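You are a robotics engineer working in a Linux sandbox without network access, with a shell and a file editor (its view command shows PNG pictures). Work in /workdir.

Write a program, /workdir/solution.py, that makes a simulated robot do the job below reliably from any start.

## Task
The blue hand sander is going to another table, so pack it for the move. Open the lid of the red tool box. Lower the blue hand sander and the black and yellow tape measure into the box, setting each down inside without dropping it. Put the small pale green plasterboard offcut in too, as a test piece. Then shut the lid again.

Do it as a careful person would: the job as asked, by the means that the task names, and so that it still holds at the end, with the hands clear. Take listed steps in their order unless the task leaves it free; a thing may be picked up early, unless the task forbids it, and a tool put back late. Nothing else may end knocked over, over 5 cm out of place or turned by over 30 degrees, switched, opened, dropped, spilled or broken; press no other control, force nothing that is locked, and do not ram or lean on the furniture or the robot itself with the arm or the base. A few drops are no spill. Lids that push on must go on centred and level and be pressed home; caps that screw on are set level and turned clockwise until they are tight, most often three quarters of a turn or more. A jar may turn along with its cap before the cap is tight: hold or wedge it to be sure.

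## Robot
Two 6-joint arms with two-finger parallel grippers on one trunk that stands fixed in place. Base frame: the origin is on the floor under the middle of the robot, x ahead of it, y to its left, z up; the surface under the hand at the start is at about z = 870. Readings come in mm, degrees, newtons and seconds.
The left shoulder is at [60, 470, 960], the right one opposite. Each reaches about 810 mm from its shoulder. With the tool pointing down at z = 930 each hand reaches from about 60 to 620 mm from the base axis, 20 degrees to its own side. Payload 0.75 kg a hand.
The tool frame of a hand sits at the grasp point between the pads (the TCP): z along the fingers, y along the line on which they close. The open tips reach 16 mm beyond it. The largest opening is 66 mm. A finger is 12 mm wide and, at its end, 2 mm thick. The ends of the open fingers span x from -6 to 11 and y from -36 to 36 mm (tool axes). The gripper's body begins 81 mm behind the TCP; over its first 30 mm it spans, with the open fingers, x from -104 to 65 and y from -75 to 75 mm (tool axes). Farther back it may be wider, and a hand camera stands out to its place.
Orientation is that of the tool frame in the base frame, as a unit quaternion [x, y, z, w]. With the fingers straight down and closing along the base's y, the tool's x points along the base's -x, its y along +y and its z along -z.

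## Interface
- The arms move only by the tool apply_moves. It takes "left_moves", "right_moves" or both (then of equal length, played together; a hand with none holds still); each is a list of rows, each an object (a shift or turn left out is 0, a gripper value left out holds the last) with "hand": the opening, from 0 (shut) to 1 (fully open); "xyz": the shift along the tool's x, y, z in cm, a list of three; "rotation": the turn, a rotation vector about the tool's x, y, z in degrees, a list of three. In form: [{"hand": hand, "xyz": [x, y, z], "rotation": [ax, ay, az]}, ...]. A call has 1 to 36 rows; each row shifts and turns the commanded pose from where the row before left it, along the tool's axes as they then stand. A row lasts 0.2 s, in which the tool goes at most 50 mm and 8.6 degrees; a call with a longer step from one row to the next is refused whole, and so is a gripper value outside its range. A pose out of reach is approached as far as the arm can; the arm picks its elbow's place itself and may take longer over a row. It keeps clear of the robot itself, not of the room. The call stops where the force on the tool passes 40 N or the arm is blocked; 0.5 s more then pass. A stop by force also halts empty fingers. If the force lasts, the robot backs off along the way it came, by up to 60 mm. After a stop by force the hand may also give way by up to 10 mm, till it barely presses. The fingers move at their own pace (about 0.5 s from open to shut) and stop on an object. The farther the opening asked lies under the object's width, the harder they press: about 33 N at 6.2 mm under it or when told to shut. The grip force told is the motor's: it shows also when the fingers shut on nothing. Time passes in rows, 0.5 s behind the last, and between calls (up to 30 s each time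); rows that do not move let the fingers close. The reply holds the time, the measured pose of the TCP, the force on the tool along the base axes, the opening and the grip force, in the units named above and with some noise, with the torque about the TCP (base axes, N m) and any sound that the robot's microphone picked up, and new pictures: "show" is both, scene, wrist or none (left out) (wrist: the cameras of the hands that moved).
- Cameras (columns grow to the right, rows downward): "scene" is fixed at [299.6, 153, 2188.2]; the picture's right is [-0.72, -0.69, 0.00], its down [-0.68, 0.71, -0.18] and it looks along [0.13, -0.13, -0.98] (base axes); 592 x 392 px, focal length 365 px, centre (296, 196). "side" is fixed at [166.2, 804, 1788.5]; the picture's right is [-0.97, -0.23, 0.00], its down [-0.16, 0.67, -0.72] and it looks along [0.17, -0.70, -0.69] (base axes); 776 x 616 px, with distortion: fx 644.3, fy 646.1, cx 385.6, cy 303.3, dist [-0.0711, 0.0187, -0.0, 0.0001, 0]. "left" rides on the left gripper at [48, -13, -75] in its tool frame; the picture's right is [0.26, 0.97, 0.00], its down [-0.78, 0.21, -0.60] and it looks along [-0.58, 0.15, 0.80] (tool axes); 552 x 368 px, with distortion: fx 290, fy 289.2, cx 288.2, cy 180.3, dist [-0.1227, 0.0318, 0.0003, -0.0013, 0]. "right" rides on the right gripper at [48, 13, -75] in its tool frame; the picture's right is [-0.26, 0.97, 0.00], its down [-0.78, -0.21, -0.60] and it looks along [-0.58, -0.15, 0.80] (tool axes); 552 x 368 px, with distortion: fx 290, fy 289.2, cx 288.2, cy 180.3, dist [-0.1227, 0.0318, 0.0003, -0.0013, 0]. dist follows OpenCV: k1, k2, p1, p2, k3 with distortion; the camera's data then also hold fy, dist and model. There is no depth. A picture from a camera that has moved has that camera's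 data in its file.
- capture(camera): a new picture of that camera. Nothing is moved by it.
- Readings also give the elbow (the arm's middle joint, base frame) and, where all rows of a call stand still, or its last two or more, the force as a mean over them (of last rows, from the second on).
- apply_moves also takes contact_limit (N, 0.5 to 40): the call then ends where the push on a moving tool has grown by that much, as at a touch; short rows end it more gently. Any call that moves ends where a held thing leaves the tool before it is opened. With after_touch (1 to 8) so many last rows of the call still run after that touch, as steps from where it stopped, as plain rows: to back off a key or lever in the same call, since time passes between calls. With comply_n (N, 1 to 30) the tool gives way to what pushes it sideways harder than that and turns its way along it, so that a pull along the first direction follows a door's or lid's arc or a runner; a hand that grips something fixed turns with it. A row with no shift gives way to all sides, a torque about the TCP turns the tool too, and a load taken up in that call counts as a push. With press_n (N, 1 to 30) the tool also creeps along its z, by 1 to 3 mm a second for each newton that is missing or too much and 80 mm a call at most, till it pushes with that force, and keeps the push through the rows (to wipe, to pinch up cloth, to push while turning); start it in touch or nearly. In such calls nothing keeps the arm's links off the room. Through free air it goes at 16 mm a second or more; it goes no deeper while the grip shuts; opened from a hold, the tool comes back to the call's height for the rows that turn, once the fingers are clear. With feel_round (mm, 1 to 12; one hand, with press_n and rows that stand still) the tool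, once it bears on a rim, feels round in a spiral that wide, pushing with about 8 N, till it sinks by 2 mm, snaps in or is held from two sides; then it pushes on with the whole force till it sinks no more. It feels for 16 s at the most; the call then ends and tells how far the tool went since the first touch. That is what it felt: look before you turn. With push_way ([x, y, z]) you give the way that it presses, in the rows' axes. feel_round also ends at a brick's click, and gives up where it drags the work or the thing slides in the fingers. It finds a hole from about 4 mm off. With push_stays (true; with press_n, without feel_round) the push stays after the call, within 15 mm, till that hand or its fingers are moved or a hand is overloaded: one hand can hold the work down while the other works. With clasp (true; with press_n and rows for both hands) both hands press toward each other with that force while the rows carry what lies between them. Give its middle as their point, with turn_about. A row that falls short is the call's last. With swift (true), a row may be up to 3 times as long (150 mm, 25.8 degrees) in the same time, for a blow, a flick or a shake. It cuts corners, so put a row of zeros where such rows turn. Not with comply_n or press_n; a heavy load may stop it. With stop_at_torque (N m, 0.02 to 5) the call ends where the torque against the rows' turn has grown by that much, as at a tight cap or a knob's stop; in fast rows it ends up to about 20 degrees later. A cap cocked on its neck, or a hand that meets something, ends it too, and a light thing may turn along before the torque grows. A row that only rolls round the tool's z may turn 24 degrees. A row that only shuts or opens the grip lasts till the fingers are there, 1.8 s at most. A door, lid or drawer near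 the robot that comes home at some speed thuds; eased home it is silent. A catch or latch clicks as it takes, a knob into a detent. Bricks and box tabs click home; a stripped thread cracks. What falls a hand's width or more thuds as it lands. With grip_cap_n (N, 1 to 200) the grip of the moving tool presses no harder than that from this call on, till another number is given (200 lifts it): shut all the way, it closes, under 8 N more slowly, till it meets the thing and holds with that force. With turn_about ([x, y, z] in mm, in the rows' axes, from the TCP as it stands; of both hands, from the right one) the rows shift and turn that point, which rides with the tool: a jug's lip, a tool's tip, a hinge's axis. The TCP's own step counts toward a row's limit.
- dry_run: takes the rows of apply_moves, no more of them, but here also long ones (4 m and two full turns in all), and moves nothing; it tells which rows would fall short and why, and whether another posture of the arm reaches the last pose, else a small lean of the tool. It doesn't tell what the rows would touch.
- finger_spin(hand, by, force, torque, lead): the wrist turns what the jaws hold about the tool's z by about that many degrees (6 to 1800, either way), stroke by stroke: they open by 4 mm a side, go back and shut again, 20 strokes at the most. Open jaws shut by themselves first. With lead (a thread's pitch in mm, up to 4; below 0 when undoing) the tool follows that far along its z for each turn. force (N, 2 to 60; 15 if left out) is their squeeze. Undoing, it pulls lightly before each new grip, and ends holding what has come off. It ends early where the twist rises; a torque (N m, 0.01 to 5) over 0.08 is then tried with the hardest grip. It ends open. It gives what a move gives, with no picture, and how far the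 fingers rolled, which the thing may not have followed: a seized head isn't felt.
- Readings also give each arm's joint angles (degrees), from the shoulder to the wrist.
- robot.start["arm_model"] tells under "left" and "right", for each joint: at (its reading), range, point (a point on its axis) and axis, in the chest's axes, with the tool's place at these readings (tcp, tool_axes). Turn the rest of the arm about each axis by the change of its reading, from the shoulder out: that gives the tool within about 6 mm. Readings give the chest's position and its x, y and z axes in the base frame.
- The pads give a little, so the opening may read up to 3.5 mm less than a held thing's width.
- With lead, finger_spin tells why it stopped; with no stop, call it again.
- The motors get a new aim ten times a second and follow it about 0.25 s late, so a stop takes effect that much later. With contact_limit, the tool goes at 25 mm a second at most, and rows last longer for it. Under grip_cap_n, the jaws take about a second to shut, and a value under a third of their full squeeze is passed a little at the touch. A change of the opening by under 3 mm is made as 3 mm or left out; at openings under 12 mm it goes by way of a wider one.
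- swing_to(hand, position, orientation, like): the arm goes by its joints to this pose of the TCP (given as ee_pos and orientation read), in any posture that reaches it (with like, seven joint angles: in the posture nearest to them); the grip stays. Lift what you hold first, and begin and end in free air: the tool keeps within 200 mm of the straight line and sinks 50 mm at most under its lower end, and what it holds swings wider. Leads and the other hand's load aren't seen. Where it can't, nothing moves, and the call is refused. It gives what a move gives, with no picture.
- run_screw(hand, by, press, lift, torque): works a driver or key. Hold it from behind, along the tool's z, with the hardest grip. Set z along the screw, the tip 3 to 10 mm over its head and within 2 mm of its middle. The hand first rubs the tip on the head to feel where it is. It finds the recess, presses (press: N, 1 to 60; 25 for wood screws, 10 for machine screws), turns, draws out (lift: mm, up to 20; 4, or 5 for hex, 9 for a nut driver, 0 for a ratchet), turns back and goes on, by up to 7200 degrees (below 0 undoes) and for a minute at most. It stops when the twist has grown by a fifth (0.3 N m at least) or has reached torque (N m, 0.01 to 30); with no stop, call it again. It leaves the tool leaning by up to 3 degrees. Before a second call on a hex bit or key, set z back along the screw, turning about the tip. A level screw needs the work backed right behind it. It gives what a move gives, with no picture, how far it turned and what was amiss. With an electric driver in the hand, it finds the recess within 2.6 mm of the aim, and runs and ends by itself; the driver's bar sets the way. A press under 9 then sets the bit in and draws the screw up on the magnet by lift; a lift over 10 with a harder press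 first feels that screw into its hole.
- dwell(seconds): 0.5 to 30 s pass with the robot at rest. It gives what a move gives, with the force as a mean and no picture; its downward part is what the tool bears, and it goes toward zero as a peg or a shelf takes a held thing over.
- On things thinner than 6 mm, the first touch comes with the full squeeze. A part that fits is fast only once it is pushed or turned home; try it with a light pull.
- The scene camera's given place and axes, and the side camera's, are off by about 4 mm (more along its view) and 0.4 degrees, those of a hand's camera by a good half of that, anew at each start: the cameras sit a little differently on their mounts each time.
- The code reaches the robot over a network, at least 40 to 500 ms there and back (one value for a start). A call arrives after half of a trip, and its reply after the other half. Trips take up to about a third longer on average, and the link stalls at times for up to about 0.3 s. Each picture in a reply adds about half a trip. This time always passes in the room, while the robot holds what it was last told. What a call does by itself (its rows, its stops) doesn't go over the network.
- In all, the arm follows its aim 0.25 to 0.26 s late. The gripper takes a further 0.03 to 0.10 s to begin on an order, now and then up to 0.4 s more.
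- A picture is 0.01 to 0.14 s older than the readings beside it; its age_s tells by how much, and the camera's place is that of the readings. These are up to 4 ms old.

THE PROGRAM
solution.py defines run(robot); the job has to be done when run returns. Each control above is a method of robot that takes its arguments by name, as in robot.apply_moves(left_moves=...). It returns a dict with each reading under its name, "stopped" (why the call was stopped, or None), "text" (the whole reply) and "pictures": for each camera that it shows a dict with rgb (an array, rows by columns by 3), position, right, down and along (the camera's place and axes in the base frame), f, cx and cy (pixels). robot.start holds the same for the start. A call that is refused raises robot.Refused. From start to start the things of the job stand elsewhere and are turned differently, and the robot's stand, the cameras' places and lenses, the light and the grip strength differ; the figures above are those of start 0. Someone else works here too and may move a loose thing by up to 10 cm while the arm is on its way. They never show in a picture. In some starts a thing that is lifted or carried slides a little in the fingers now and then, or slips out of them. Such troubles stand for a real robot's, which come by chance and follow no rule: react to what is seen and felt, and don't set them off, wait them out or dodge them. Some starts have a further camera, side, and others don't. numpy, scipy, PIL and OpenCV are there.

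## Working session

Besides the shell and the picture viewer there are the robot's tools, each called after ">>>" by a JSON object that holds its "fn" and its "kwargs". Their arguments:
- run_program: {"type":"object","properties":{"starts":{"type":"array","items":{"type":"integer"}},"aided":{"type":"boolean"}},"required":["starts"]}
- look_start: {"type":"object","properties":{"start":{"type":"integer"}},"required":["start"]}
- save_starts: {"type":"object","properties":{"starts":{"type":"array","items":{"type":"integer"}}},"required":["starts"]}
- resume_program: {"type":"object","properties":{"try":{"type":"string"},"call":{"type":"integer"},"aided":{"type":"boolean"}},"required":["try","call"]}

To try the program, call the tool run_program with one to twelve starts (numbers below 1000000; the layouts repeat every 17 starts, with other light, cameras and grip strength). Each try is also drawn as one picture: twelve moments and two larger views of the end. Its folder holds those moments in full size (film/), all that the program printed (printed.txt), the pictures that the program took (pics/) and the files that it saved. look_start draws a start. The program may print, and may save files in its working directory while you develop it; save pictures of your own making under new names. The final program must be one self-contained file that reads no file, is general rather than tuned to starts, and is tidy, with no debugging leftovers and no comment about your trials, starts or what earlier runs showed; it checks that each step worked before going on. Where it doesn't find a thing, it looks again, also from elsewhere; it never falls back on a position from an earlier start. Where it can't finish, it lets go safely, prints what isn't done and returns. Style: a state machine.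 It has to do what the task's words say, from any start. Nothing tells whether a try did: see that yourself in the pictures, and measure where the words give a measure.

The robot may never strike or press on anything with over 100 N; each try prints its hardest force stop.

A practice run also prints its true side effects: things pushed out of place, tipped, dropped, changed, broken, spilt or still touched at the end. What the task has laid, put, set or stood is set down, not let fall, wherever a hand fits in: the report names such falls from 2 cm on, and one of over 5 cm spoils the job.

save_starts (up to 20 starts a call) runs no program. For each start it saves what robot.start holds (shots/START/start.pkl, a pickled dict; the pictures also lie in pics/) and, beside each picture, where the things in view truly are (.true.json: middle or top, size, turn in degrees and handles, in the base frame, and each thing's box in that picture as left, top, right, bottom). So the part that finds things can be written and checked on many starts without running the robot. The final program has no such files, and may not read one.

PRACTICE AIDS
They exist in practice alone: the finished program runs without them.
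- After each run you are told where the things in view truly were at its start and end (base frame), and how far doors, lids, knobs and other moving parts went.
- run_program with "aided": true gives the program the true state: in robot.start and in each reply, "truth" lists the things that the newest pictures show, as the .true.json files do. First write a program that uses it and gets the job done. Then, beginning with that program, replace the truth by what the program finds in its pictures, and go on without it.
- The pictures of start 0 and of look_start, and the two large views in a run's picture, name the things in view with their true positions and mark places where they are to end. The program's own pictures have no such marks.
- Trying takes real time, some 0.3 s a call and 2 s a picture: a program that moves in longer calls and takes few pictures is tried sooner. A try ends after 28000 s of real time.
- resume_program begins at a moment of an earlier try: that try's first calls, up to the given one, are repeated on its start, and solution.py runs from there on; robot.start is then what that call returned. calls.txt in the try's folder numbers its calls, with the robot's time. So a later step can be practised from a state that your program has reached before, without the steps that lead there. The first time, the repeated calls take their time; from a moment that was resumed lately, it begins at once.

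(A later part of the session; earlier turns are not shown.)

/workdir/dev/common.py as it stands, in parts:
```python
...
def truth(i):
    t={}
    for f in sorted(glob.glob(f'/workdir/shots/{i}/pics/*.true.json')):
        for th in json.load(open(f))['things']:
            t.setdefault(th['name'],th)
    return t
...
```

View /workdir/view/a.png

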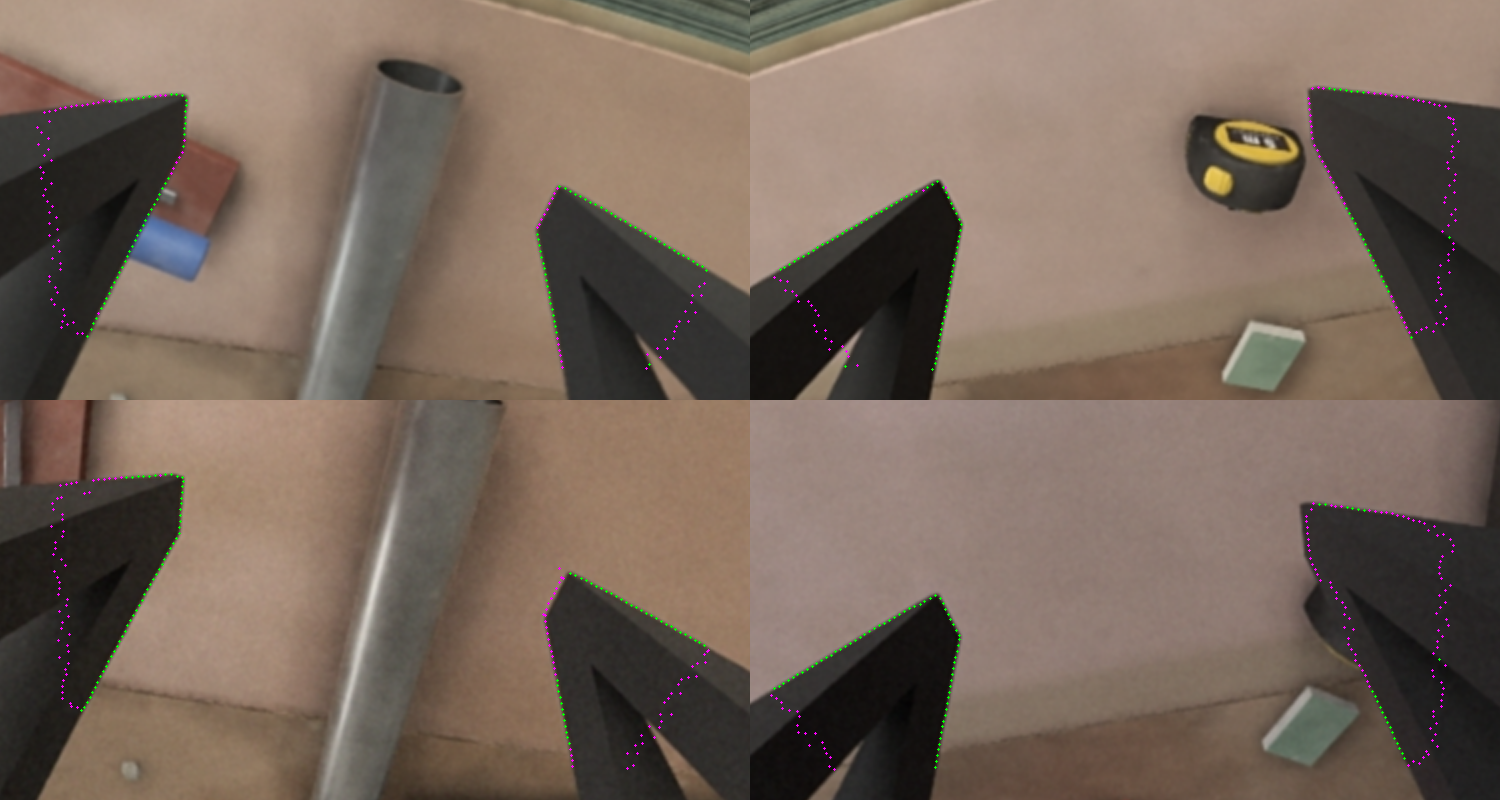

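```bash
cd /workdir; ls -la . src dev; cat src/10_geometry.py src/30_vision.py
```

```text
.:
total 48
drwxr-xr-x  9 agent agent 4096 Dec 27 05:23 .
drwxr-xr-x 22 root  root  4096 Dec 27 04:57 ..
drwxr-xr-x  2 agent agent 4096 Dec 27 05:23 dev
drwxr-xr-x  2 agent agent 4096 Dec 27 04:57 pics
drwxr-xr-x  9 agent agent 4096 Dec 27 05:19 runs
drwxr-xr-x 19 agent agent 4096 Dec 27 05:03 shots
-rw-r--r--  1 agent agent 5317 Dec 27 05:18 solution.py
drwxr-xr-x  2 agent agent 4096 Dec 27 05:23 src
drwxr-xr-x  3 agent agent 4096 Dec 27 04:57 start0
drwxr-xr-x  2 agent agent 4096 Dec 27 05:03 view

dev:
total 52
drwxr-xr-x 2 agent agent 4096 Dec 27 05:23 .
drwxr-xr-x 9 agent agent 4096 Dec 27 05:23 ..
-rw-r--r-- 1 agent agent 3337 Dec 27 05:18 base.py
-rw-r--r-- 1 agent agent 2617 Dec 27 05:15 calib.py
-rw-r--r-- 1 agent agent 1298 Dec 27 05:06 common.py
-rw-r--r-- 1 agent agent 1031 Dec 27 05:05 e1.py
-rw-r--r-- 1 agent agent 1004 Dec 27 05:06 e2.py
-rw-r--r-- 1 agent agent 1938 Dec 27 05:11 e3.py
-rw-r--r-- 1 agent agent  812 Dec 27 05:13 e4.py
-rw-r--r-- 1 agent agent 1980 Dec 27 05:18 e5.py
-rw-r--r-- 1 agent agent 3473 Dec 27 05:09 fitlid.py
-rw-r--r-- 1 agent agent 2214 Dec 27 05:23 shape.py
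-rw-r--r-- 1 agent agent  406 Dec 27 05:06 show.py

src:
total 24
drwxr-xr-x 2 agent agent 4096 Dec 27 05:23 .
drwxr-xr-x 9 agent agent 4096 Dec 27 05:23 ..
-rw-r--r-- 1 agent agent 2537 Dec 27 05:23 10_geometry.py
-rw-r--r-- 1 agent agent 9002 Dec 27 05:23 30_vision.py
"""Pack the hand sander, the tape measure and the plasterboard offcut into the red tool box.

One hand raises the lid by its carrying handle, the other takes it by a side wall and swings
it open; shutting runs the other way round. Things are found by fitting their outlines in the
fixed cameras and once more in the hand's camera just before each grasp. Lengths are in mm,
angles in degrees, and a pose is a pair (position, rotation matrix) in the base frame.
"""
import itertools
import math

import cv2
import numpy as np
from scipy.spatial.transform import Rotation

# ---------------------------------------------------------------------------- geometry

X, Y, Z = np.eye(3)


def unit(v):
    return np.asarray(v, float) / np.linalg.norm(v)


def spin(vector):
    """Rotation matrix of a rotation vector."""
    return cv2.Rodrigues(np.radians(np.asarray(vector, float)))[0]


def spin_of(R):
    """Rotation vector of a rotation matrix."""
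    return Rotation.from_matrix(R).as_rotvec(degrees=True)


def frame(z, y):
    """Tool orientation with the fingers along z, closing as nearly along y as they can."""
    z = unit(z)
    y = unit(y - z * (y @ z))
    return np.column_stack([np.cross(y, z), y, z])


def compose(a, b):
    return a[0] + a[1] @ b[0], a[1] @ b[1]


def inverse(a):
    return -a[1].T @ a[0], a[1].T


def shifted(pose, by):
    return pose[0] + by, pose[1]


def placed(points, pose):
    return points @ pose[1].T + pose[0]


def grid(xs, ys, zs):
    return np.array(list(itertools.product(xs, ys, zs)), float)


def ring(radius, start=0, end=360, count=25):
    angles = np.radians(np.linspace(start, end, count))
    return radius * np.column_stack([np.cos(angles), np.sin(angles)])


def prism(outline, axis, *levels):
    """Points of a flat outline, repeated at the given levels along one axis."""
    return np.vstack([np.insert(outline, axis, level, axis=1) for level in levels])


def rounded_rectangle(centre, half, radius):
    corners = ((1, 1), (-1, 1), (-1, -1), (1, -1))
    return np.vstack([centre + (np.array(half) - radius) * corner + ring(radius, 90 * k, 90 * k + 90, 5)
                      for k, corner in enumerate(corners)])


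def between(a, b, step=20.0, turn=5.0):
    """Poses on the straight way from a (left out) to b."""
    rotation = spin_of(a[1].T @ b[1])
    count = max(1, math.ceil(max(np.linalg.norm(b[0] - a[0]) / step, np.linalg.norm(rotation) / turn)))
    return [(a[0] + (b[0] - a[0]) * t, a[1] @ spin(rotation * t)) for t in np.arange(1, count + 1) / count]


# ---------------------------------------------------------------------------- vision

# Each colour measure is higher on the thing than around it, by about the given contrast.
COLOURS = {
    "red": (lambda r, g, b: (r - g - 0.7 * np.maximum(g - b, 0)) / (r + 15), 0.14),
    "not red": (lambda r, g, b: (g - r) / (r + 15), 0.15),
    "dark red": (lambda r, g, b: -np.log(r + 15), 0.10),
    "brick": (lambda r, g, b: (r - g) / (r + 15), 0.07),
    "blue": (lambda r, g, b: (b - r) / (np.maximum(b, r) + 15), 0.25),
    "green": (lambda r, g, b: (g - r - np.maximum(b - g, 0)) / (g + 15), 0.10),
    "yellow": (lambda r, g, b: (g - b - np.maximum(r - 1.35 * g, 0)) / (r + 40), 0.20),
    "black": (lambda r, g, b: -np.log(b + 15), 0.30),
}


class View:
    """One picture with its camera. A hand's view knows the hand's pose and where fingers hide things."""

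    def __init__(self, picture):
        self.rgb = cv2.GaussianBlur(np.asarray(picture["rgb"], np.float32), (0, 0), 0.7)
        self.position = np.array(picture["position"], float)
        self.axes = np.column_stack([picture["right"], picture["down"], picture["along"]]).astype(float)
        self.focal = np.array([picture["f"], picture.get("fy", picture["f"])], float)
        self.centre = np.array([picture["cx"], picture["cy"]], float)
        self.lens = np.array(picture.get("dist", np.zeros(5)), float)
        self.hidden = np.zeros(self.rgb.shape[:2], np.uint8)
        self.hand = None
        self.colours = {}

    def colour(self, name):
        if name not in self.colours:
            self.colours[name] = COLOURS[name][0](*cv2.split(self.rgb))
        return self.colours[name]

    def local(self, points):
        return (points - self.position) @ self.axes

    def pixels(self, local):
        x, y = (local[:, :2] / np.maximum(local[:, 2:], 1.0)).T
        k1, k2, p1, p2, k3 = self.lens
        rr = x * x + y * y
        scale = 1 + rr * (k1 + rr * (k2 + rr * k3))
        bent = np.column_stack([x * scale + 2 * p1 * x * y + p2 * (rr + 2 * x * x),
                                y * scale + p1 * (rr + 2 * y * y) + 2 * p2 * x * y])
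        return self.centre + self.focal * bent

    def on_level(self, pixels, z):
        """Where the rays through these pixels meet the level z."""
        camera = np.array([[self.focal[0], 0, self.centre[0]], [0, self.focal[1], self.centre[1]], [0, 0, 1]])
        flat = cv2.undistortPoints(np.array(pixels, float).reshape(-1, 1, 2), camera, self.lens)[:, 0]
        rays = np.column_stack([flat, np.ones(len(flat))]) @ self.axes.T
        return self.position + rays * ((z - self.position[2]) / np.minimum(rays[:, 2:], -1e-3))

    def shows(self, pixels):
        size = np.array(self.hidden.shape[::-1])
        column, row = np.clip(np.round(pixels), 0, size - 1).astype(int).T
        return np.all((pixels > 1) & (pixels < size - 2), axis=1) & (self.hidden[row, column] == 0)

    def outline(self, points, spacing):
        """Samples on the outline of a convex body, as rows of weights on its points, in two
        slightly offset sets whose difference runs clockwise round the body."""
        local = self.local(points)
        ahead = np.flatnonzero(local[:, 2] > 10 + 0.25 * np.hypot(local[:, 0], local[:, 1]))
        if len(ahead) < 3:
            return np.zeros((2, 0, len(points)))
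        flat = local[ahead, :2] / local[ahead, 2:] * self.focal
        hull = cv2.convexHull(flat.astype(np.float32), returnPoints=False)[:, 0]
        after = np.roll(hull, -1)
        lengths = np.linalg.norm(flat[after] - flat[hull], axis=1) + 1e-6
        marks = np.arange(spacing / 2, lengths.sum(), spacing)
        edge = np.searchsorted(np.cumsum(lengths), marks)
        share = 1 - (np.cumsum(lengths)[edge] - marks) / lengths[edge]
        first, second = ahead[hull[edge]], ahead[after[edge]]
        share = share * local[first, 2] / (share * local[first, 2] + (1 - share) * local[second, 2])
        weights = np.zeros((2, len(marks), len(points)))
        for layer, t in zip(weights, (share, share + 1e-3)):
            layer[np.arange(len(marks)), first] += 1 - t
            layer[np.arange(len(marks)), second] += t
        return weights

    def hide(self, points, margin):
        samples = self.outline(points, 8)[0]
        if len(samples) > 2:
            polygon = np.round(self.pixels(self.local(samples @ points))).astype(np.int32)
            cv2.fillPoly(self.hidden, [polygon], 1)
            cv2.polylines(self.hidden, [polygon], True, 1, 2 * margin)

    def edges(self, points, colour, reach, spacing):
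        """Seeks, within reach pixels of a body's outline, where the colour drops off outward."""
        here, beside = self.outline(points, spacing)
        pixels = self.pixels(self.local(here @ points))
        along = self.pixels(self.local(beside @ points)) - pixels
        normals = np.column_stack([along[:, 1], -along[:, 0]]) / (np.hypot(*along.T)[:, None] + 1e-12)
        seen = self.shows(pixels)
        here, pixels, normals = here[seen], pixels[seen], normals[seen]
        if not len(here):
            return here, pixels, normals, np.zeros(0)
        width = max(2, reach // 4)
        steps = np.arange(-reach - width, reach + width + 1)
        track = pixels[:, None] + normals[:, None] * steps[:, None]
        profile = cv2.remap(self.colour(colour), track.astype(np.float32), None, cv2.INTER_LINEAR)
        blind = ~self.shows(track.reshape(-1, 2)).reshape(profile.shape)
        kernel = np.r_[np.ones(width), 0, -np.ones(width)][None] / width
        drop = cv2.filter2D(profile, -1, kernel)[:, width:-width] / COLOURS[colour][1]
        drop[cv2.dilate(blind.astype(np.uint8), np.ones((1, 2 * width + 1)))[:, width:-width] > 0] = 0
        steps = steps[width:-width]
        best = np.argmax(drop * np.exp(-0.7 * (steps / reach) ** 2), axis=1)
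        rows = np.arange(len(best))
        for _ in range(2):
            best = np.clip(best, 1, len(steps) - 2)
            best += np.argmax([drop[rows, best + k] for k in (-1, 0, 1)], axis=0) - 1
        best = np.clip(best, 1, len(steps) - 2)
        before, peak, after = (drop[rows, best + k] for k in (-1, 0, 1))
        offset = steps[best] + np.clip((after - before) / (2 * np.maximum(2 * peak - before - after, 1e-6)), -1, 1)
        return here, pixels + normals * offset[:, None], normals, np.clip(peak, 0, 1) ** 2

    def blobs(self, colour, threshold, z):
        """Patches of a colour, each as points on the level z, with its area there."""
        mask = (self.colour(colour) > threshold) & (self.hidden == 0)
        count, labels, stats, _ = cv2.connectedComponentsWithStats(mask.astype(np.uint8))
        for k in range(1, count):
            if stats[k, cv2.CC_STAT_AREA] >= 4:
                points = self.on_level(np.argwhere(labels == k)[:, ::-1], z)
                ray = np.median(points, axis=0) - self.position
                yield points, len(points) * np.linalg.norm(ray) ** 3 / abs(ray[2]) / self.focal.prod()


class Fit:
    """Adjusts the parameters of a model till its outlines lie on the edges in a view.

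    model(x) gives a list of (points of a convex body, colour); guess and doubt are the mean and
    the spread of what is known beforehand. quality is the share of the outline that was matched.
    """

    def __init__(self, view, model, guess, doubt, reach, spacing=3.0):
        self.x = guess = np.array(guess, float)
        doubt = np.array(doubt, float)
        self.quality = self.matched = 0.0
        reaches = [3, 3]
        while reaches[0] < reach:
            reaches.insert(0, math.ceil(reaches[0] * 1.5))
        for reach in [reaches[0]] + reaches:
            found = [view.edges(points, colour, reach, spacing) for points, colour in model(self.x)]
            targets, normals, strength = (np.concatenate([f[k] for f in found]) for k in (1, 2, 3))
            if len(targets) < 8:
                self.quality = self.matched = 0.0
                return

            def misses(x):
                points = np.vstack([f[0] @ body for f, (body, _) in zip(found, model(x))])
                return np.sum((view.pixels(view.local(points)) - targets) * normals, axis=1)

            miss = misses(self.x)
            slopes = np.column_stack([(misses(self.x + 0.01 * e) - miss) / 0.01 for e in np.eye(len(guess))])
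            step = np.zeros(len(guess))
            for scale in np.array([1.0, 0.5, 0.3, 0.25]) * reach:
                weights = strength / (1 + ((miss + slopes @ step) / scale) ** 2) ** 2 / (0.4 * reach + 0.6) ** 2
                self.certainty = slopes.T @ (slopes * weights[:, None]) + np.diag(doubt ** -2)
                step = np.linalg.solve(self.certainty, (guess - self.x) / doubt ** 2 - slopes.T @ (weights * miss))
            self.x = self.x + step
            self.matched = float(np.sum(strength / (1 + ((miss + slopes @ step) / 1.5) ** 4)))
            self.quality = self.matched / len(targets)
            self.marks = targets, strength, miss + slopes @ step
```

```bash
cd /workdir; cat dev/common.py dev/base.py dev/e3.py dev/fitlid.py dev/show.py
```

```text
import pickle, json, numpy as np, cv2, glob, os
def load(i):
    s=pickle.load(open(f'/workdir/shots/{i}/start.pkl','rb'))
    return s
def truth(i):
    t={}
    for f in sorted(glob.glob(f'/workdir/shots/{i}/pics/*.true.json')):
        for th in json.load(open(f))['things']:
            t.setdefault(th['name'],th)
    return t
def sheet(ims, cols, path, labels=None):
    h=max(i.shape[0] for i in ims); w=max(i.shape[1] for i in ims)
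    rows=(len(ims)+cols-1)//cols
    o=np.zeros((rows*h,cols*w,3),np.uint8)
    for k,i in enumerate(ims):
        r,c=divmod(k,cols)
        o[r*h:r*h+i.shape[0],c*w:c*w+i.shape[1]]=i
        if labels is not None: cv2.putText(o,str(labels[k]),(c*w+4,r*h+16),0,0.55,(255,255,0),2)
    cv2.imwrite(path,o[:,:,::-1])
def imr(p): return cv2.imread(p)[:,:,::-1]
def project(pic,P,R=None,t=None):
    P=np.atleast_2d(np.asarray(P,float))
    M=np.array([pic['right'],pic['down'],pic['along']]) if R is None else R.T
    c=(P-(np.array(pic['position']) if t is None else t))@M.T
    x,y=c[:,0]/c[:,2],c[:,1]/c[:,2]
    d=pic.get('dist')
    if d is not None:
        r2=x*x+y*y; k=1+d[0]*r2+d[1]*r2*r2
        x,y=x*k+2*d[2]*x*y+d[3]*(r2+2*x*x), y*k+d[2]*(r2+2*y*y)+2*d[3]*x*y
    return np.column_stack([pic['cx']+pic['f']*x,pic['cy']+pic.get('fy',pic['f'])*y])
import math, pickle, time
import numpy as np, cv2
from scipy.spatial.transform import Rotation as Rot

np.set_printoptions(suppress=True,linewidth=200,precision=2)
def unit(v):
    v=np.asarray(v,float); return v/np.linalg.norm(v)
def rotv(axis,deg):
    return Rot.from_rotvec(unit(axis)*math.radians(deg)).as_matrix()
def frame(z,y):
    z=unit(z); y=np.asarray(y,float); y=unit(y-z*(y@z)); return np.column_stack([np.cross(y,z),y,z])
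def rvec(R): return np.degrees(Rot.from_matrix(R).as_rotvec())

class Arm:
    def __init__(s,robot,side,log):
        s.robot=robot; s.side=side; s.log=log
        s.take(robot.start); s.cp=s.p.copy(); s.cR=s.R.copy()
    def take(s,r):
        s.r=r; s.p=np.array(r[s.side+'_ee_pos']); s.R=Rot.from_quat(r[s.side+'_orientation']).as_matrix()
        s.gap=r[s.side+'_finger_gap']; s.F=np.array(r[s.side+'_wrist_force']); s.q=np.array(r[s.side+'_joint angles'])
    def rows(s,way,step=25,turn=6):
        rows=[]; p,R=s.cp,s.cR
        for (p1,R1) in way:
            w=rvec(R.T@R1); n=max(1,int(math.ceil(max(np.linalg.norm(p1-p)/step,np.linalg.norm(w)/turn))))
            d=(p1-p)/n; dR=Rot.from_rotvec(np.radians(w/n)).as_matrix()
            for k in range(n):
                rows.append({'xyz':list(map(float,R.T@d/10)),'rotation':list(map(float,w/n))}); p=p+d; R=R@dR
        return rows,p,R
    def send(s,rows,tag='',**kw):
        r=s.robot.apply_moves(**{s.side+'_moves':rows},**kw); s.take(r); s.log.append((tag,s.side,r))
        return r
    def report(s,tag):
        r=s.r
        print(f"{tag:12s} t={r['clock']:.1f} p={s.p} dp={np.round(s.p-s.cp,1)} dR={np.round(rvec(s.R@s.cR.T),1)} F={s.F} gap={s.gap} gf={r[s.side+'_gripper_force']} stop={r['stopped']}",end=' ')
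        extra=[l for l in r['text'].split('\n') if not l.startswith(('left_','right_','chest','clock'))]
        extra=[l for l in extra if 'joints allow' not in l]
        for t in r.get('truth',[]) or []:
            if isinstance(t,dict) and 'now' in t: extra+=['lid',t['now'],t['pivot']]
        print(*extra)
    def go(s,way,tag='',hand=None,step=25,turn=6,show=None,**kw):
        rows,p,R=s.rows(way,step,turn)
        if hand is not None: rows[0]['hand']=hand
        while rows:
            part,rows=rows[:36],rows[36:]
            k=dict(kw)
            if show and not rows: k['show']=show
            r=s.send(part,tag,**k)
            if r['stopped']: break
        s.cp,s.cR=p,R
        s.report(tag)
        if r['stopped']: s.cp,s.cR=s.p.copy(),s.R.copy()
        return r
    def grip(s,v,tag='grip',n=3,**kw):
        r=s.send([{'hand':v}]+[{}]*(n-1),tag,**kw); s.report(tag); return r
    def settle(s,p,R,tag='settle',n=2,**kw):
        for k in range(n):
            s.go([(s.cp+(p-s.p),R@s.R.T@s.cR)],tag,**(kw if k==n-1 else {}))
def thing(r,name):
    return [t for t in r['truth'] if t['name']==name][0]
def ik(side,p,R):
    S=np.array([60,470. if side=='left' else -470,960]); w=p-200*R[:,2]-S
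    q1=math.atan2(w[1],w[0]); r=math.hypot(w[0],w[1]); d=np.linalg.norm(w); L1,L2=305.9,300
    c=(d*d-L1*L1-L2*L2)/(2*L1*L2); b=math.acos(np.clip(c,-1,1))
    up=math.atan2(r,w[2])-math.atan2(L2*math.sin(b),L1+L2*math.cos(b))
    F=Rot.from_euler('ZY',[q1,up+b]).as_matrix()
    e=Rot.from_matrix(F.T@R).as_euler('ZYZ')
    return np.round(np.degrees([q1,up-0.1974,b+0.1974,*e])),round(d)
def run(robot):
    log=[]
    try: body(robot,log)
    finally: pickle.dump((robot.start,log),open('log.pkl','wb'))
def body(robot,log):
    A=Arm(robot,'right',log); B=Arm(robot,'left',log)
    def side(): log.append(('cap','',robot.capture(camera='side')))
    lid=thing(robot.start,"fitter's tool box lid")
    ax=unit(lid['axis']); up=np.array([0,0,1.]); fw=np.cross(ax,up); H=np.array(lid['pivot'])
    def L(a,b,c): return H+fw*a+ax*b+up*c
    def lidp(al,rho,l,n): return H+rotv(ax,al)@(-fw*rho+ax*l+up*n)
    def RB(beta): return frame(rotv(ax,-beta)@fw,ax)
    def Bpose(al,beta,depth=20,drop=6):
        R=RB(beta); return (lidp(al,207,199,0)+R[:,2]*depth+R[:,0]*drop,R)
    p,R=Bpose(12,0)
    B.go([(p-fw*90+up*100+ax*60,RB(-45))],'B0',show='wrist')
    B.go([(p-fw*90,R)],'B1',show='both')
    R=frame(fw*0.25+ax*0.7-up*0.7,-fw)
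    G=L(-107,-35,80)
    A.go([(G-R[:,2]*70+up*40,R)],'pre0',show='wrist')
    A.go([(G-R[:,2]*50,R),(G,R)],'at',step=10)
    A.grip(0.0)
    P0,R0=A.cp,A.cR
    A.go([(H+rotv(ax,a)@(P0-H),rotv(ax,a)@R0) for a in range(2,26,2)],'lift',show='both')
    B.go([(B.cp,B.cR)],'B1',show='both')
    B.go([Bpose(14,0)],'Bin',step=8,show='both'); side()
    B.go([Bpose(a,0) for a in (16,18,20)],'Bup',step=8,show='both')
    A.grip(1.0,show='both')
    A.go([(A.cp-A.cR[:,2]*70+up*30,A.cR),(np.array([300,-470,1158.]),frame(-up,[0,1,0]))],'Aback',show='both')
    B.go([Bpose(a,0) for a in range(22,52,2)],'Bup',step=8,show='both'); side()
    B.grip(0.0,grip_cap_n=12,show='both')
    for a0,a1 in ((50,70),(70,85),(85,100),(100,106)):
        B.go([Bpose(a,-(a-50)*0.7) for a in range(a0+2,a1+1,2)],f'Bup{a1}',step=8,show='both')
    side()
    B.grip(1.0,show='both')
    B.go([(B.cp-B.cR[:,2]*80,B.cR)],'Bback',show='both'); side()
    B.go([(L(-200,200,200),frame(fw*0.2-up-ax*0.3,ax))],'Blook',show='both'); side()
    A.go([(L(-150,-200,200),frame(fw*0.0-up+ax*0.1,ax-fw))],'Alook',show='both')
import sys; sys.path.insert(0,'/workdir/dev')
from common import *
from scipy.optimize import least_squares
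from scipy import ndimage as ndi
from scipy.spatial.transform import Rotation as Rot
np.set_printoptions(suppress=True,linewidth=200,precision=2)
def rays(pic,uv):
    K=np.array([[pic['f'],0,pic['cx']],[0,pic.get('fy',pic['f']),pic['cy']],[0,0,1]])
    d=np.asarray(pic.get('dist',np.zeros(5)),float)
    return cv2.undistortPointsIter(np.asarray(uv,float).reshape(-1,1,2),K,d,None,None,(3,20,1e-9)).reshape(-1,2)
def redness(rgb):
    f=cv2.GaussianBlur(rgb.astype(np.float32),(0,0),0.6)
    return (f[...,0]-np.maximum(f[...,1],f[...,2]))/(f[...,0]+12)
def lidpts(a,b,h,rc,re):
    P=[]
    for e in np.radians([0,22.5,45,67.5,90]):
        for t in np.radians(np.arange(0,91,15)):
            r=rc-re+re*np.cos(e)
            P.append([b-rc+r*np.cos(t),a-rc+r*np.sin(t),h-re+re*np.sin(e)])
    for t in np.radians(np.arange(0,91,15)): P.append([b-rc+rc*np.cos(t),a-rc+rc*np.sin(t),0])
    P=np.array(P)
    return np.vstack([P*[sx,sy,1] for sx in(1,-1) for sy in (1,-1)])
def sd(q,p):
    h=q[cv2.convexHull(q.astype(np.float32),returnPoints=False)[:,0]]
    e=np.roll(h,-1,0)-h; n=np.column_stack([e[:,1],-e[:,0]]); n/=np.linalg.norm(n,axis=1)[:,None]+1e-12
    d=(n*h).sum(1)
    if (n@h.mean(0)-d).max()>0: n,d=-n,-d
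    return (p@n.T-d).max(1)
def boxframe(t):
    l=t["fitter's tool box lid"]; v=np.array(l['pivot'])-np.array(l['handles'][0]); a1=np.arctan2(v[1],v[0])
    a2=np.arctan2(-l['axis'][0],l['axis'][1]); a=(a1+a2)/2
    c=(np.array(l['pivot'])+np.array(l['handles'][0]))/2
    return np.array([c[0],c[1],994.]),Rot.from_rotvec([0,0,a]).as_matrix()
def outline(score,thr,seed):
    m=(score>thr).astype(np.uint8)
    n,lab=cv2.connectedComponents(m)
    x,y=np.round(seed).astype(int)
    w=lab[max(y-25,0):y+25,max(x-25,0):x+25]; k=np.bincount(w[w>0]).argmax()
    m=ndi.binary_fill_holes(lab==k)
    pts=[]
    for ax in (0,1):
        a=m[:-1] if ax==0 else m[:,:-1]; b=m[1:] if ax==0 else m[:,1:]
        yy,xx=np.nonzero(a!=b); s0=score[yy,xx]; s1=score[yy+(ax==0),xx+(ax==1)]
        f=np.clip((thr-s0)/(s1-s0+1e-9),0,1)
        pts.append(np.column_stack([xx+f*(ax==1),yy+f*(ax==0)]))
    return np.vstack(pts)
if __name__=='__main__':
    data=[]
    for i in range(17):
        s=load(i); c,R=boxframe(truth(i))
        for cam in ('scene','side'):
            pic=s['pictures'][cam]; sc=redness(pic['rgb'])
            uv=outline(sc,0.40,project(pic,c+[0,0,50])[0])[::3]
            data.append((pic,c,R,rays(pic,uv+0.5)*pic['f'],i,cam))
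    def res(x,D):
        pic,c,R,p,_,_=D
        P=lidpts(*x[:5])@R.T+c
        M=np.array([pic['right'],pic['down'],pic['along']])
        C=(P-pic['position'])@M.T
        q=C[:,:2]/C[:,2:]*pic['f']
        ca,sa=np.cos(x[7]/100),np.sin(x[7]/100); m=q.mean(0)
        q=(q-m)@np.array([[ca,sa],[-sa,ca]])+m+x[5:7]
        return sd(q,p)
    def allres(x): return np.concatenate([res(np.r_[x[:5],x[5+3*k:8+3*k]],D) for k,D in enumerate(data)])
    x=np.r_[200,100,55,20,15,np.zeros(3*len(data))]
    from scipy.sparse import lil_matrix
    ns=np.cumsum([0]+[len(D[3]) for D in data]); S=lil_matrix((ns[-1],len(x)))
    S[:,:5]=1
    for k in range(len(data)): S[ns[k]:ns[k+1],5+3*k:8+3*k]=1
    for fs in (3,0.5):
        x=least_squares(allres,x,loss='cauchy',f_scale=fs,jac_sparsity=S,diff_step=None,max_nfev=40).x
        print(x[:5],np.median(abs(allres(x))))
    print(x[5:].reshape(-1,6))
import sys; sys.path.insert(0,'/workdir/dev')
from common import *
# usage: show.py out cols scale files...
out,cols,sc=sys.argv[1],int(sys.argv[2]),float(sys.argv[3])
fs=sys.argv[4:]
sheet([cv2.resize(imr(f),None,fx=sc,fy=sc,interpolation=cv2.INTER_CUBIC if sc>1 else cv2.INTER_AREA) for f in fs],cols,f'/workdir/view/{out}.png',[f.replace('runs/','').replace('/pics','').replace('.png','') for f in fs])
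```

View /workdir/start0/pics/000_side.png

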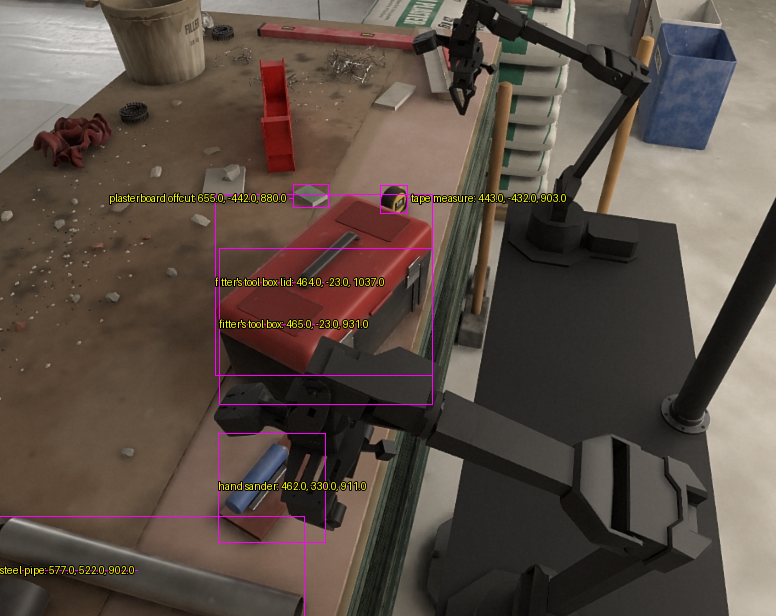

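```bash
cd /workdir; python3 dev/show.py scenes 3 1 shots/{0,1,3,5,9,16}/pics/*scene.png; cat dev/shape.py dev/calib.py; python3 - <<'E'
import sys; sys.path.insert(0,'dev')
from common import *
t=truth(0)
for k,v in t.items(): print(v)
E
ls runs runs/*/pics | head -80
```

```text
# joint shape fit: alternate per-view pose fits and one shared shape fit
import sys; sys.path.insert(0,'/workdir/dev')
from common import *
for f in ('10_geometry','30_vision'): exec(open(f'/workdir/src/{f}.py').read())
np.set_printoptions(suppress=True,linewidth=200,precision=2)
def draw(view,fit,sc=1,crop=None):
    im=cv2.resize(view.rgb.astype(np.uint8),None,fx=sc,fy=sc,interpolation=cv2.INTER_CUBIC)
    if fit.quality>0:
        for (u,v),s,m in zip(*fit.marks):
            cv2.circle(im,(int((u+.5)*sc),int((v+.5)*sc)),1 if sc>1 else 0,(0,255,0) if s>.5 and abs(m)<1 else (255,0,255),-1)
    return im
def joint(views,model,shape,sdoubt,guesses,doubt,reach,spacing=3,rounds=3):
    shape=np.array(shape,float); ns=len(shape)
    for it in range(rounds):
        H=np.zeros((ns,ns)); g=np.zeros(ns); fits=[]
        for k,v in enumerate(views):
            f=Fit(v,lambda x:model(k,x[:ns],x[ns:]),np.r_[shape,guesses[k]],np.r_[sdoubt,doubt],reach,spacing); fits.append(f)
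            if f.quality<0.3: continue
            I=np.linalg.inv(np.linalg.inv(f.certainty)[:ns,:ns]); g+=I@(f.x[:ns]-shape); H+=I-np.diag(np.array(sdoubt,float)**-2)
        shape=shape+np.linalg.solve(H+np.diag(np.array(sdoubt,float)**-2),g)
        print(shape,np.round(np.mean([f.quality for f in fits]),3))
    return shape,fits
if __name__=='__main__':
    views=[];hands=[]
    for i in range(17):
        s=load(i)
        for side in('left','right'):
            views.append(View(s['pictures'][side])); hands.append((np.array(s[side+'_ee_pos']),Rotation.from_quat(s[side+'_orientation']).as_matrix()))
            v=views[-1]; v.hidden[235:]=1; v.hidden[:,:110]=1; v.hidden[:,455:]=1
    def fm(k,s,x):
        xa,xb,zt,t0,xc,xd,t1,g=s
        P=np.vstack([grid([xa,xb],[g,g+t0],[zt]),grid([xc,xd],[g,g+t1],[-25])])
        return [(placed(P*[1,sg,1]+x,hands[k]),'black') for sg in(1,-1)]
    shape,fits=joint(views,fm,[-6,6,16,2,-19,15,17,33],[1,1,1,.5,2,2,2,.1],[np.zeros(3)]*34,[2,2,2.5],12)
    X_=np.array([f.x[8:] for f in fits]); print(X_.std(0), X_[::2].mean(0),X_[1::2].mean(0)); print([round(f.quality,2) for f in fits])
    sheet([draw(views[k],fits[k],2)[100:500,200:950] for k in (0,1,4,5)],2,'view/a.png')
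import sys; sys.path.insert(0,'/workdir/dev')
from fitlid import *
def fingermask(side):
    m=np.zeros((368,552),np.uint8)
    if side=='left':
        polys=[[(0,110),(203,86),(203,128),(90,368),(0,368)],[(362,162),(382,130),(470,190),(552,228),(552,368),(390,368)]]
    else:
        polys=[[(552,104),(372,86),(372,126),(488,368),(552,368)],[(214,162),(194,130),(100,185),(0,226),(0,368),(180,368)]]
    for p in polys: cv2.fillPoly(m,[np.array(p)],1)
    return cv2.dilate(m,np.ones((11,11),np.uint8))>0
def edgepts(score,thr,block):
    m=(score>thr)&~block
    n,lab,st,_=cv2.connectedComponentsWithStats(m.astype(np.uint8))
    m=np.isin(lab,[k for k in range(1,n) if st[k,4]>1500]); m=ndi.binary_fill_holes(m)
    pts=[]
    for ax in (0,1):
        a=m[:-1] if ax==0 else m[:,:-1]; b=m[1:] if ax==0 else m[:,1:]
        yy,xx=np.nonzero(a!=b); y1,x1=yy+(ax==0),xx+(ax==1); s0=score[yy,xx]; s1=score[y1,x1]
        f=np.clip((thr-s0)/(s1-s0+1e-9),0,1); ok=~block[yy,xx]&~block[y1,x1]
        pts.append(np.column_stack([xx+f*(ax==1),yy+f*(ax==0)])[ok])
    return np.vstack(pts)
P0=lidpts(198,102,55,12,15)
def fit(pic,side,c,R,tcp,P0=P0):
    uv=edgepts(redness(pic['rgb']),0.36,fingermask(side))[::2]
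    p=rays(pic,uv)*pic['f']; M=np.array([pic['right'],pic['down'],pic['along']])
    P=P0@R.T+c
    def cam(x):
        D=Rot.from_rotvec(np.radians(x[3:])).as_matrix()
        return D@M.T, tcp+x[:3]+D@(pic['position']-tcp)
    def res(x):
        Rc,t=cam(x); C=(P-t)@Rc; C[:,2]=np.maximum(C[:,2],10)
        return sd(C[:,:2]/C[:,2:]*pic['f'],p)
    x=np.zeros(6)
    for fs in (20,8,3,1,0.7):
        def f(x):
            r=res(x); return np.r_[np.sign(r)*np.sqrt(np.log1p((r/fs)**2)),x[:3]/4,x[3:]/1.5]
        x=least_squares(f,x,max_nfev=30).x
    Rc,t=cam(x); im=pic['rgb'].copy(); r=res(x)
    for (u,v),e in zip(uv.astype(int),r): im[v,u]=(0,255,0) if abs(e)<1 else (0,0,255)
    return x,np.mean(abs(r)<1),im
if __name__=='__main__':
  for d in sys.argv[1:]:
    st,log=pickle.load(open(d+'/log.pkl','rb')); ims=[]
    c,R=boxframe({t['name']:t for t in st['truth']})
    for tag,side,r in log:
        if side not in r['pictures']: continue
        x,q,im=fit(r['pictures'][side],side,c,R,np.array(r[side+'_ee_pos']))
        Rt=Rot.from_quat(r[side+'_orientation']).as_matrix()
        print(side[0],np.round(np.delete(r[side+'_joint angles'],2)).astype(int),'dp',np.round(x[:3],1),'dR',np.round(x[3:],1),'tool',np.round(Rt.T@x[3:],1),f'{q:.2f}'); ims.append(cv2.resize(im,None,fx=.6,fy=.6,interpolation=cv2.INTER_AREA))
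    sheet(ims,5,'/workdir/view/a.png',list(range(len(ims)))); print()
{'name': "fitter's tool box lid", 'centre': [464.0, -23.0, 1037.0], 'handles': [[364.0, 11.0, 1000.0]], 'moves': 'turns', 'axis': [0.32, 0.95, 0.0], 'pivot': [565.0, -57.0, 994.0], 'now': -0.0, 'shut_open': [0.0, 105.0]}
{'name': 'hand sander', 'centre': [462.0, 330.0, 911.0], 'size': [171.0, 80.0, 83.0], 'yaw': -107.0, 'tilt': 0, 'foot_top_z': [870.0, 953.0], 'handles': [[470.0, 357.0, 938.0]], 'box': [85, 70, 221, 192]}
{'name': "fitter's tool box", 'centre': [465.0, -23.0, 931.0], 'size': [400.0, 208.0, 123.0], 'yaw': -109.0, 'tilt': 0, 'foot_top_z': [870.0, 993.0], 'box': [-6, 67, 49, 240]}
{'name': 'tape measure', 'centre': [443.0, -432.0, 903.0], 'size': [72.0, 32.0, 67.0], 'yaw': -113.0, 'tilt': 1, 'foot_top_z': [870.0, 937.0]}
{'name': 'plasterboard offcut', 'centre': [655.0, -442.0, 880.0], 'size': [70.0, 50.0, 12.0], 'yaw': -29.0, 'tilt': 0, 'foot_top_z': [874.0, 886.0]}
{'name': 'steel pipe', 'centre': [577.0, 522.0, 902.0], 'size': [58.0, 446.0, 64.0], 'yaw': -90.0, 'tilt': 0, 'foot_top_z': [870.0, 934.0], 'box': [238, 80, 333, 310]}
runs:
002_start4
003_start4
004_start4
005_start2
005_start4
005_start7
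006_start3

runs/002_start4/pics:
000_left.json
000_left.png
000_right.json
000_right.png
000_scene.json
000_scene.png
000_side.json
000_side.png
004_right.json
004_right.png
004_scene.json
004_scene.png
006_right.json
006_right.png
006_scene.json
006_scene.png
008_right.json
008_right.png
008_scene.json
008_scene.png
009_side.json
009_side.png

runs/003_start4/pics:
000_left.json
000_left.png
000_right.json
000_right.png
000_scene.json
000_scene.png
000_side.json
000_side.png
002_right.json
002_right.png
002_scene.json
002_scene.png
004_right.json
004_right.png
004_scene.json
004_scene.png
005_right.json
005_right.png
005_scene.json
005_scene.png
008_right.json
008_right.png
008_scene.json
008_scene.png
011_right.json
011_right.png
011_scene.json
011_scene.png
012_side.json
012_side.png
013_right.json
013_right.png
013_scene.json
013_scene.png
014_right.json
014_right.png
014_scene.json
014_scene.png
015_right.json
015_right.png
015_scene.json
015_scene.png
016_side.json
016_side.png

runs/004_start4/pics:
```

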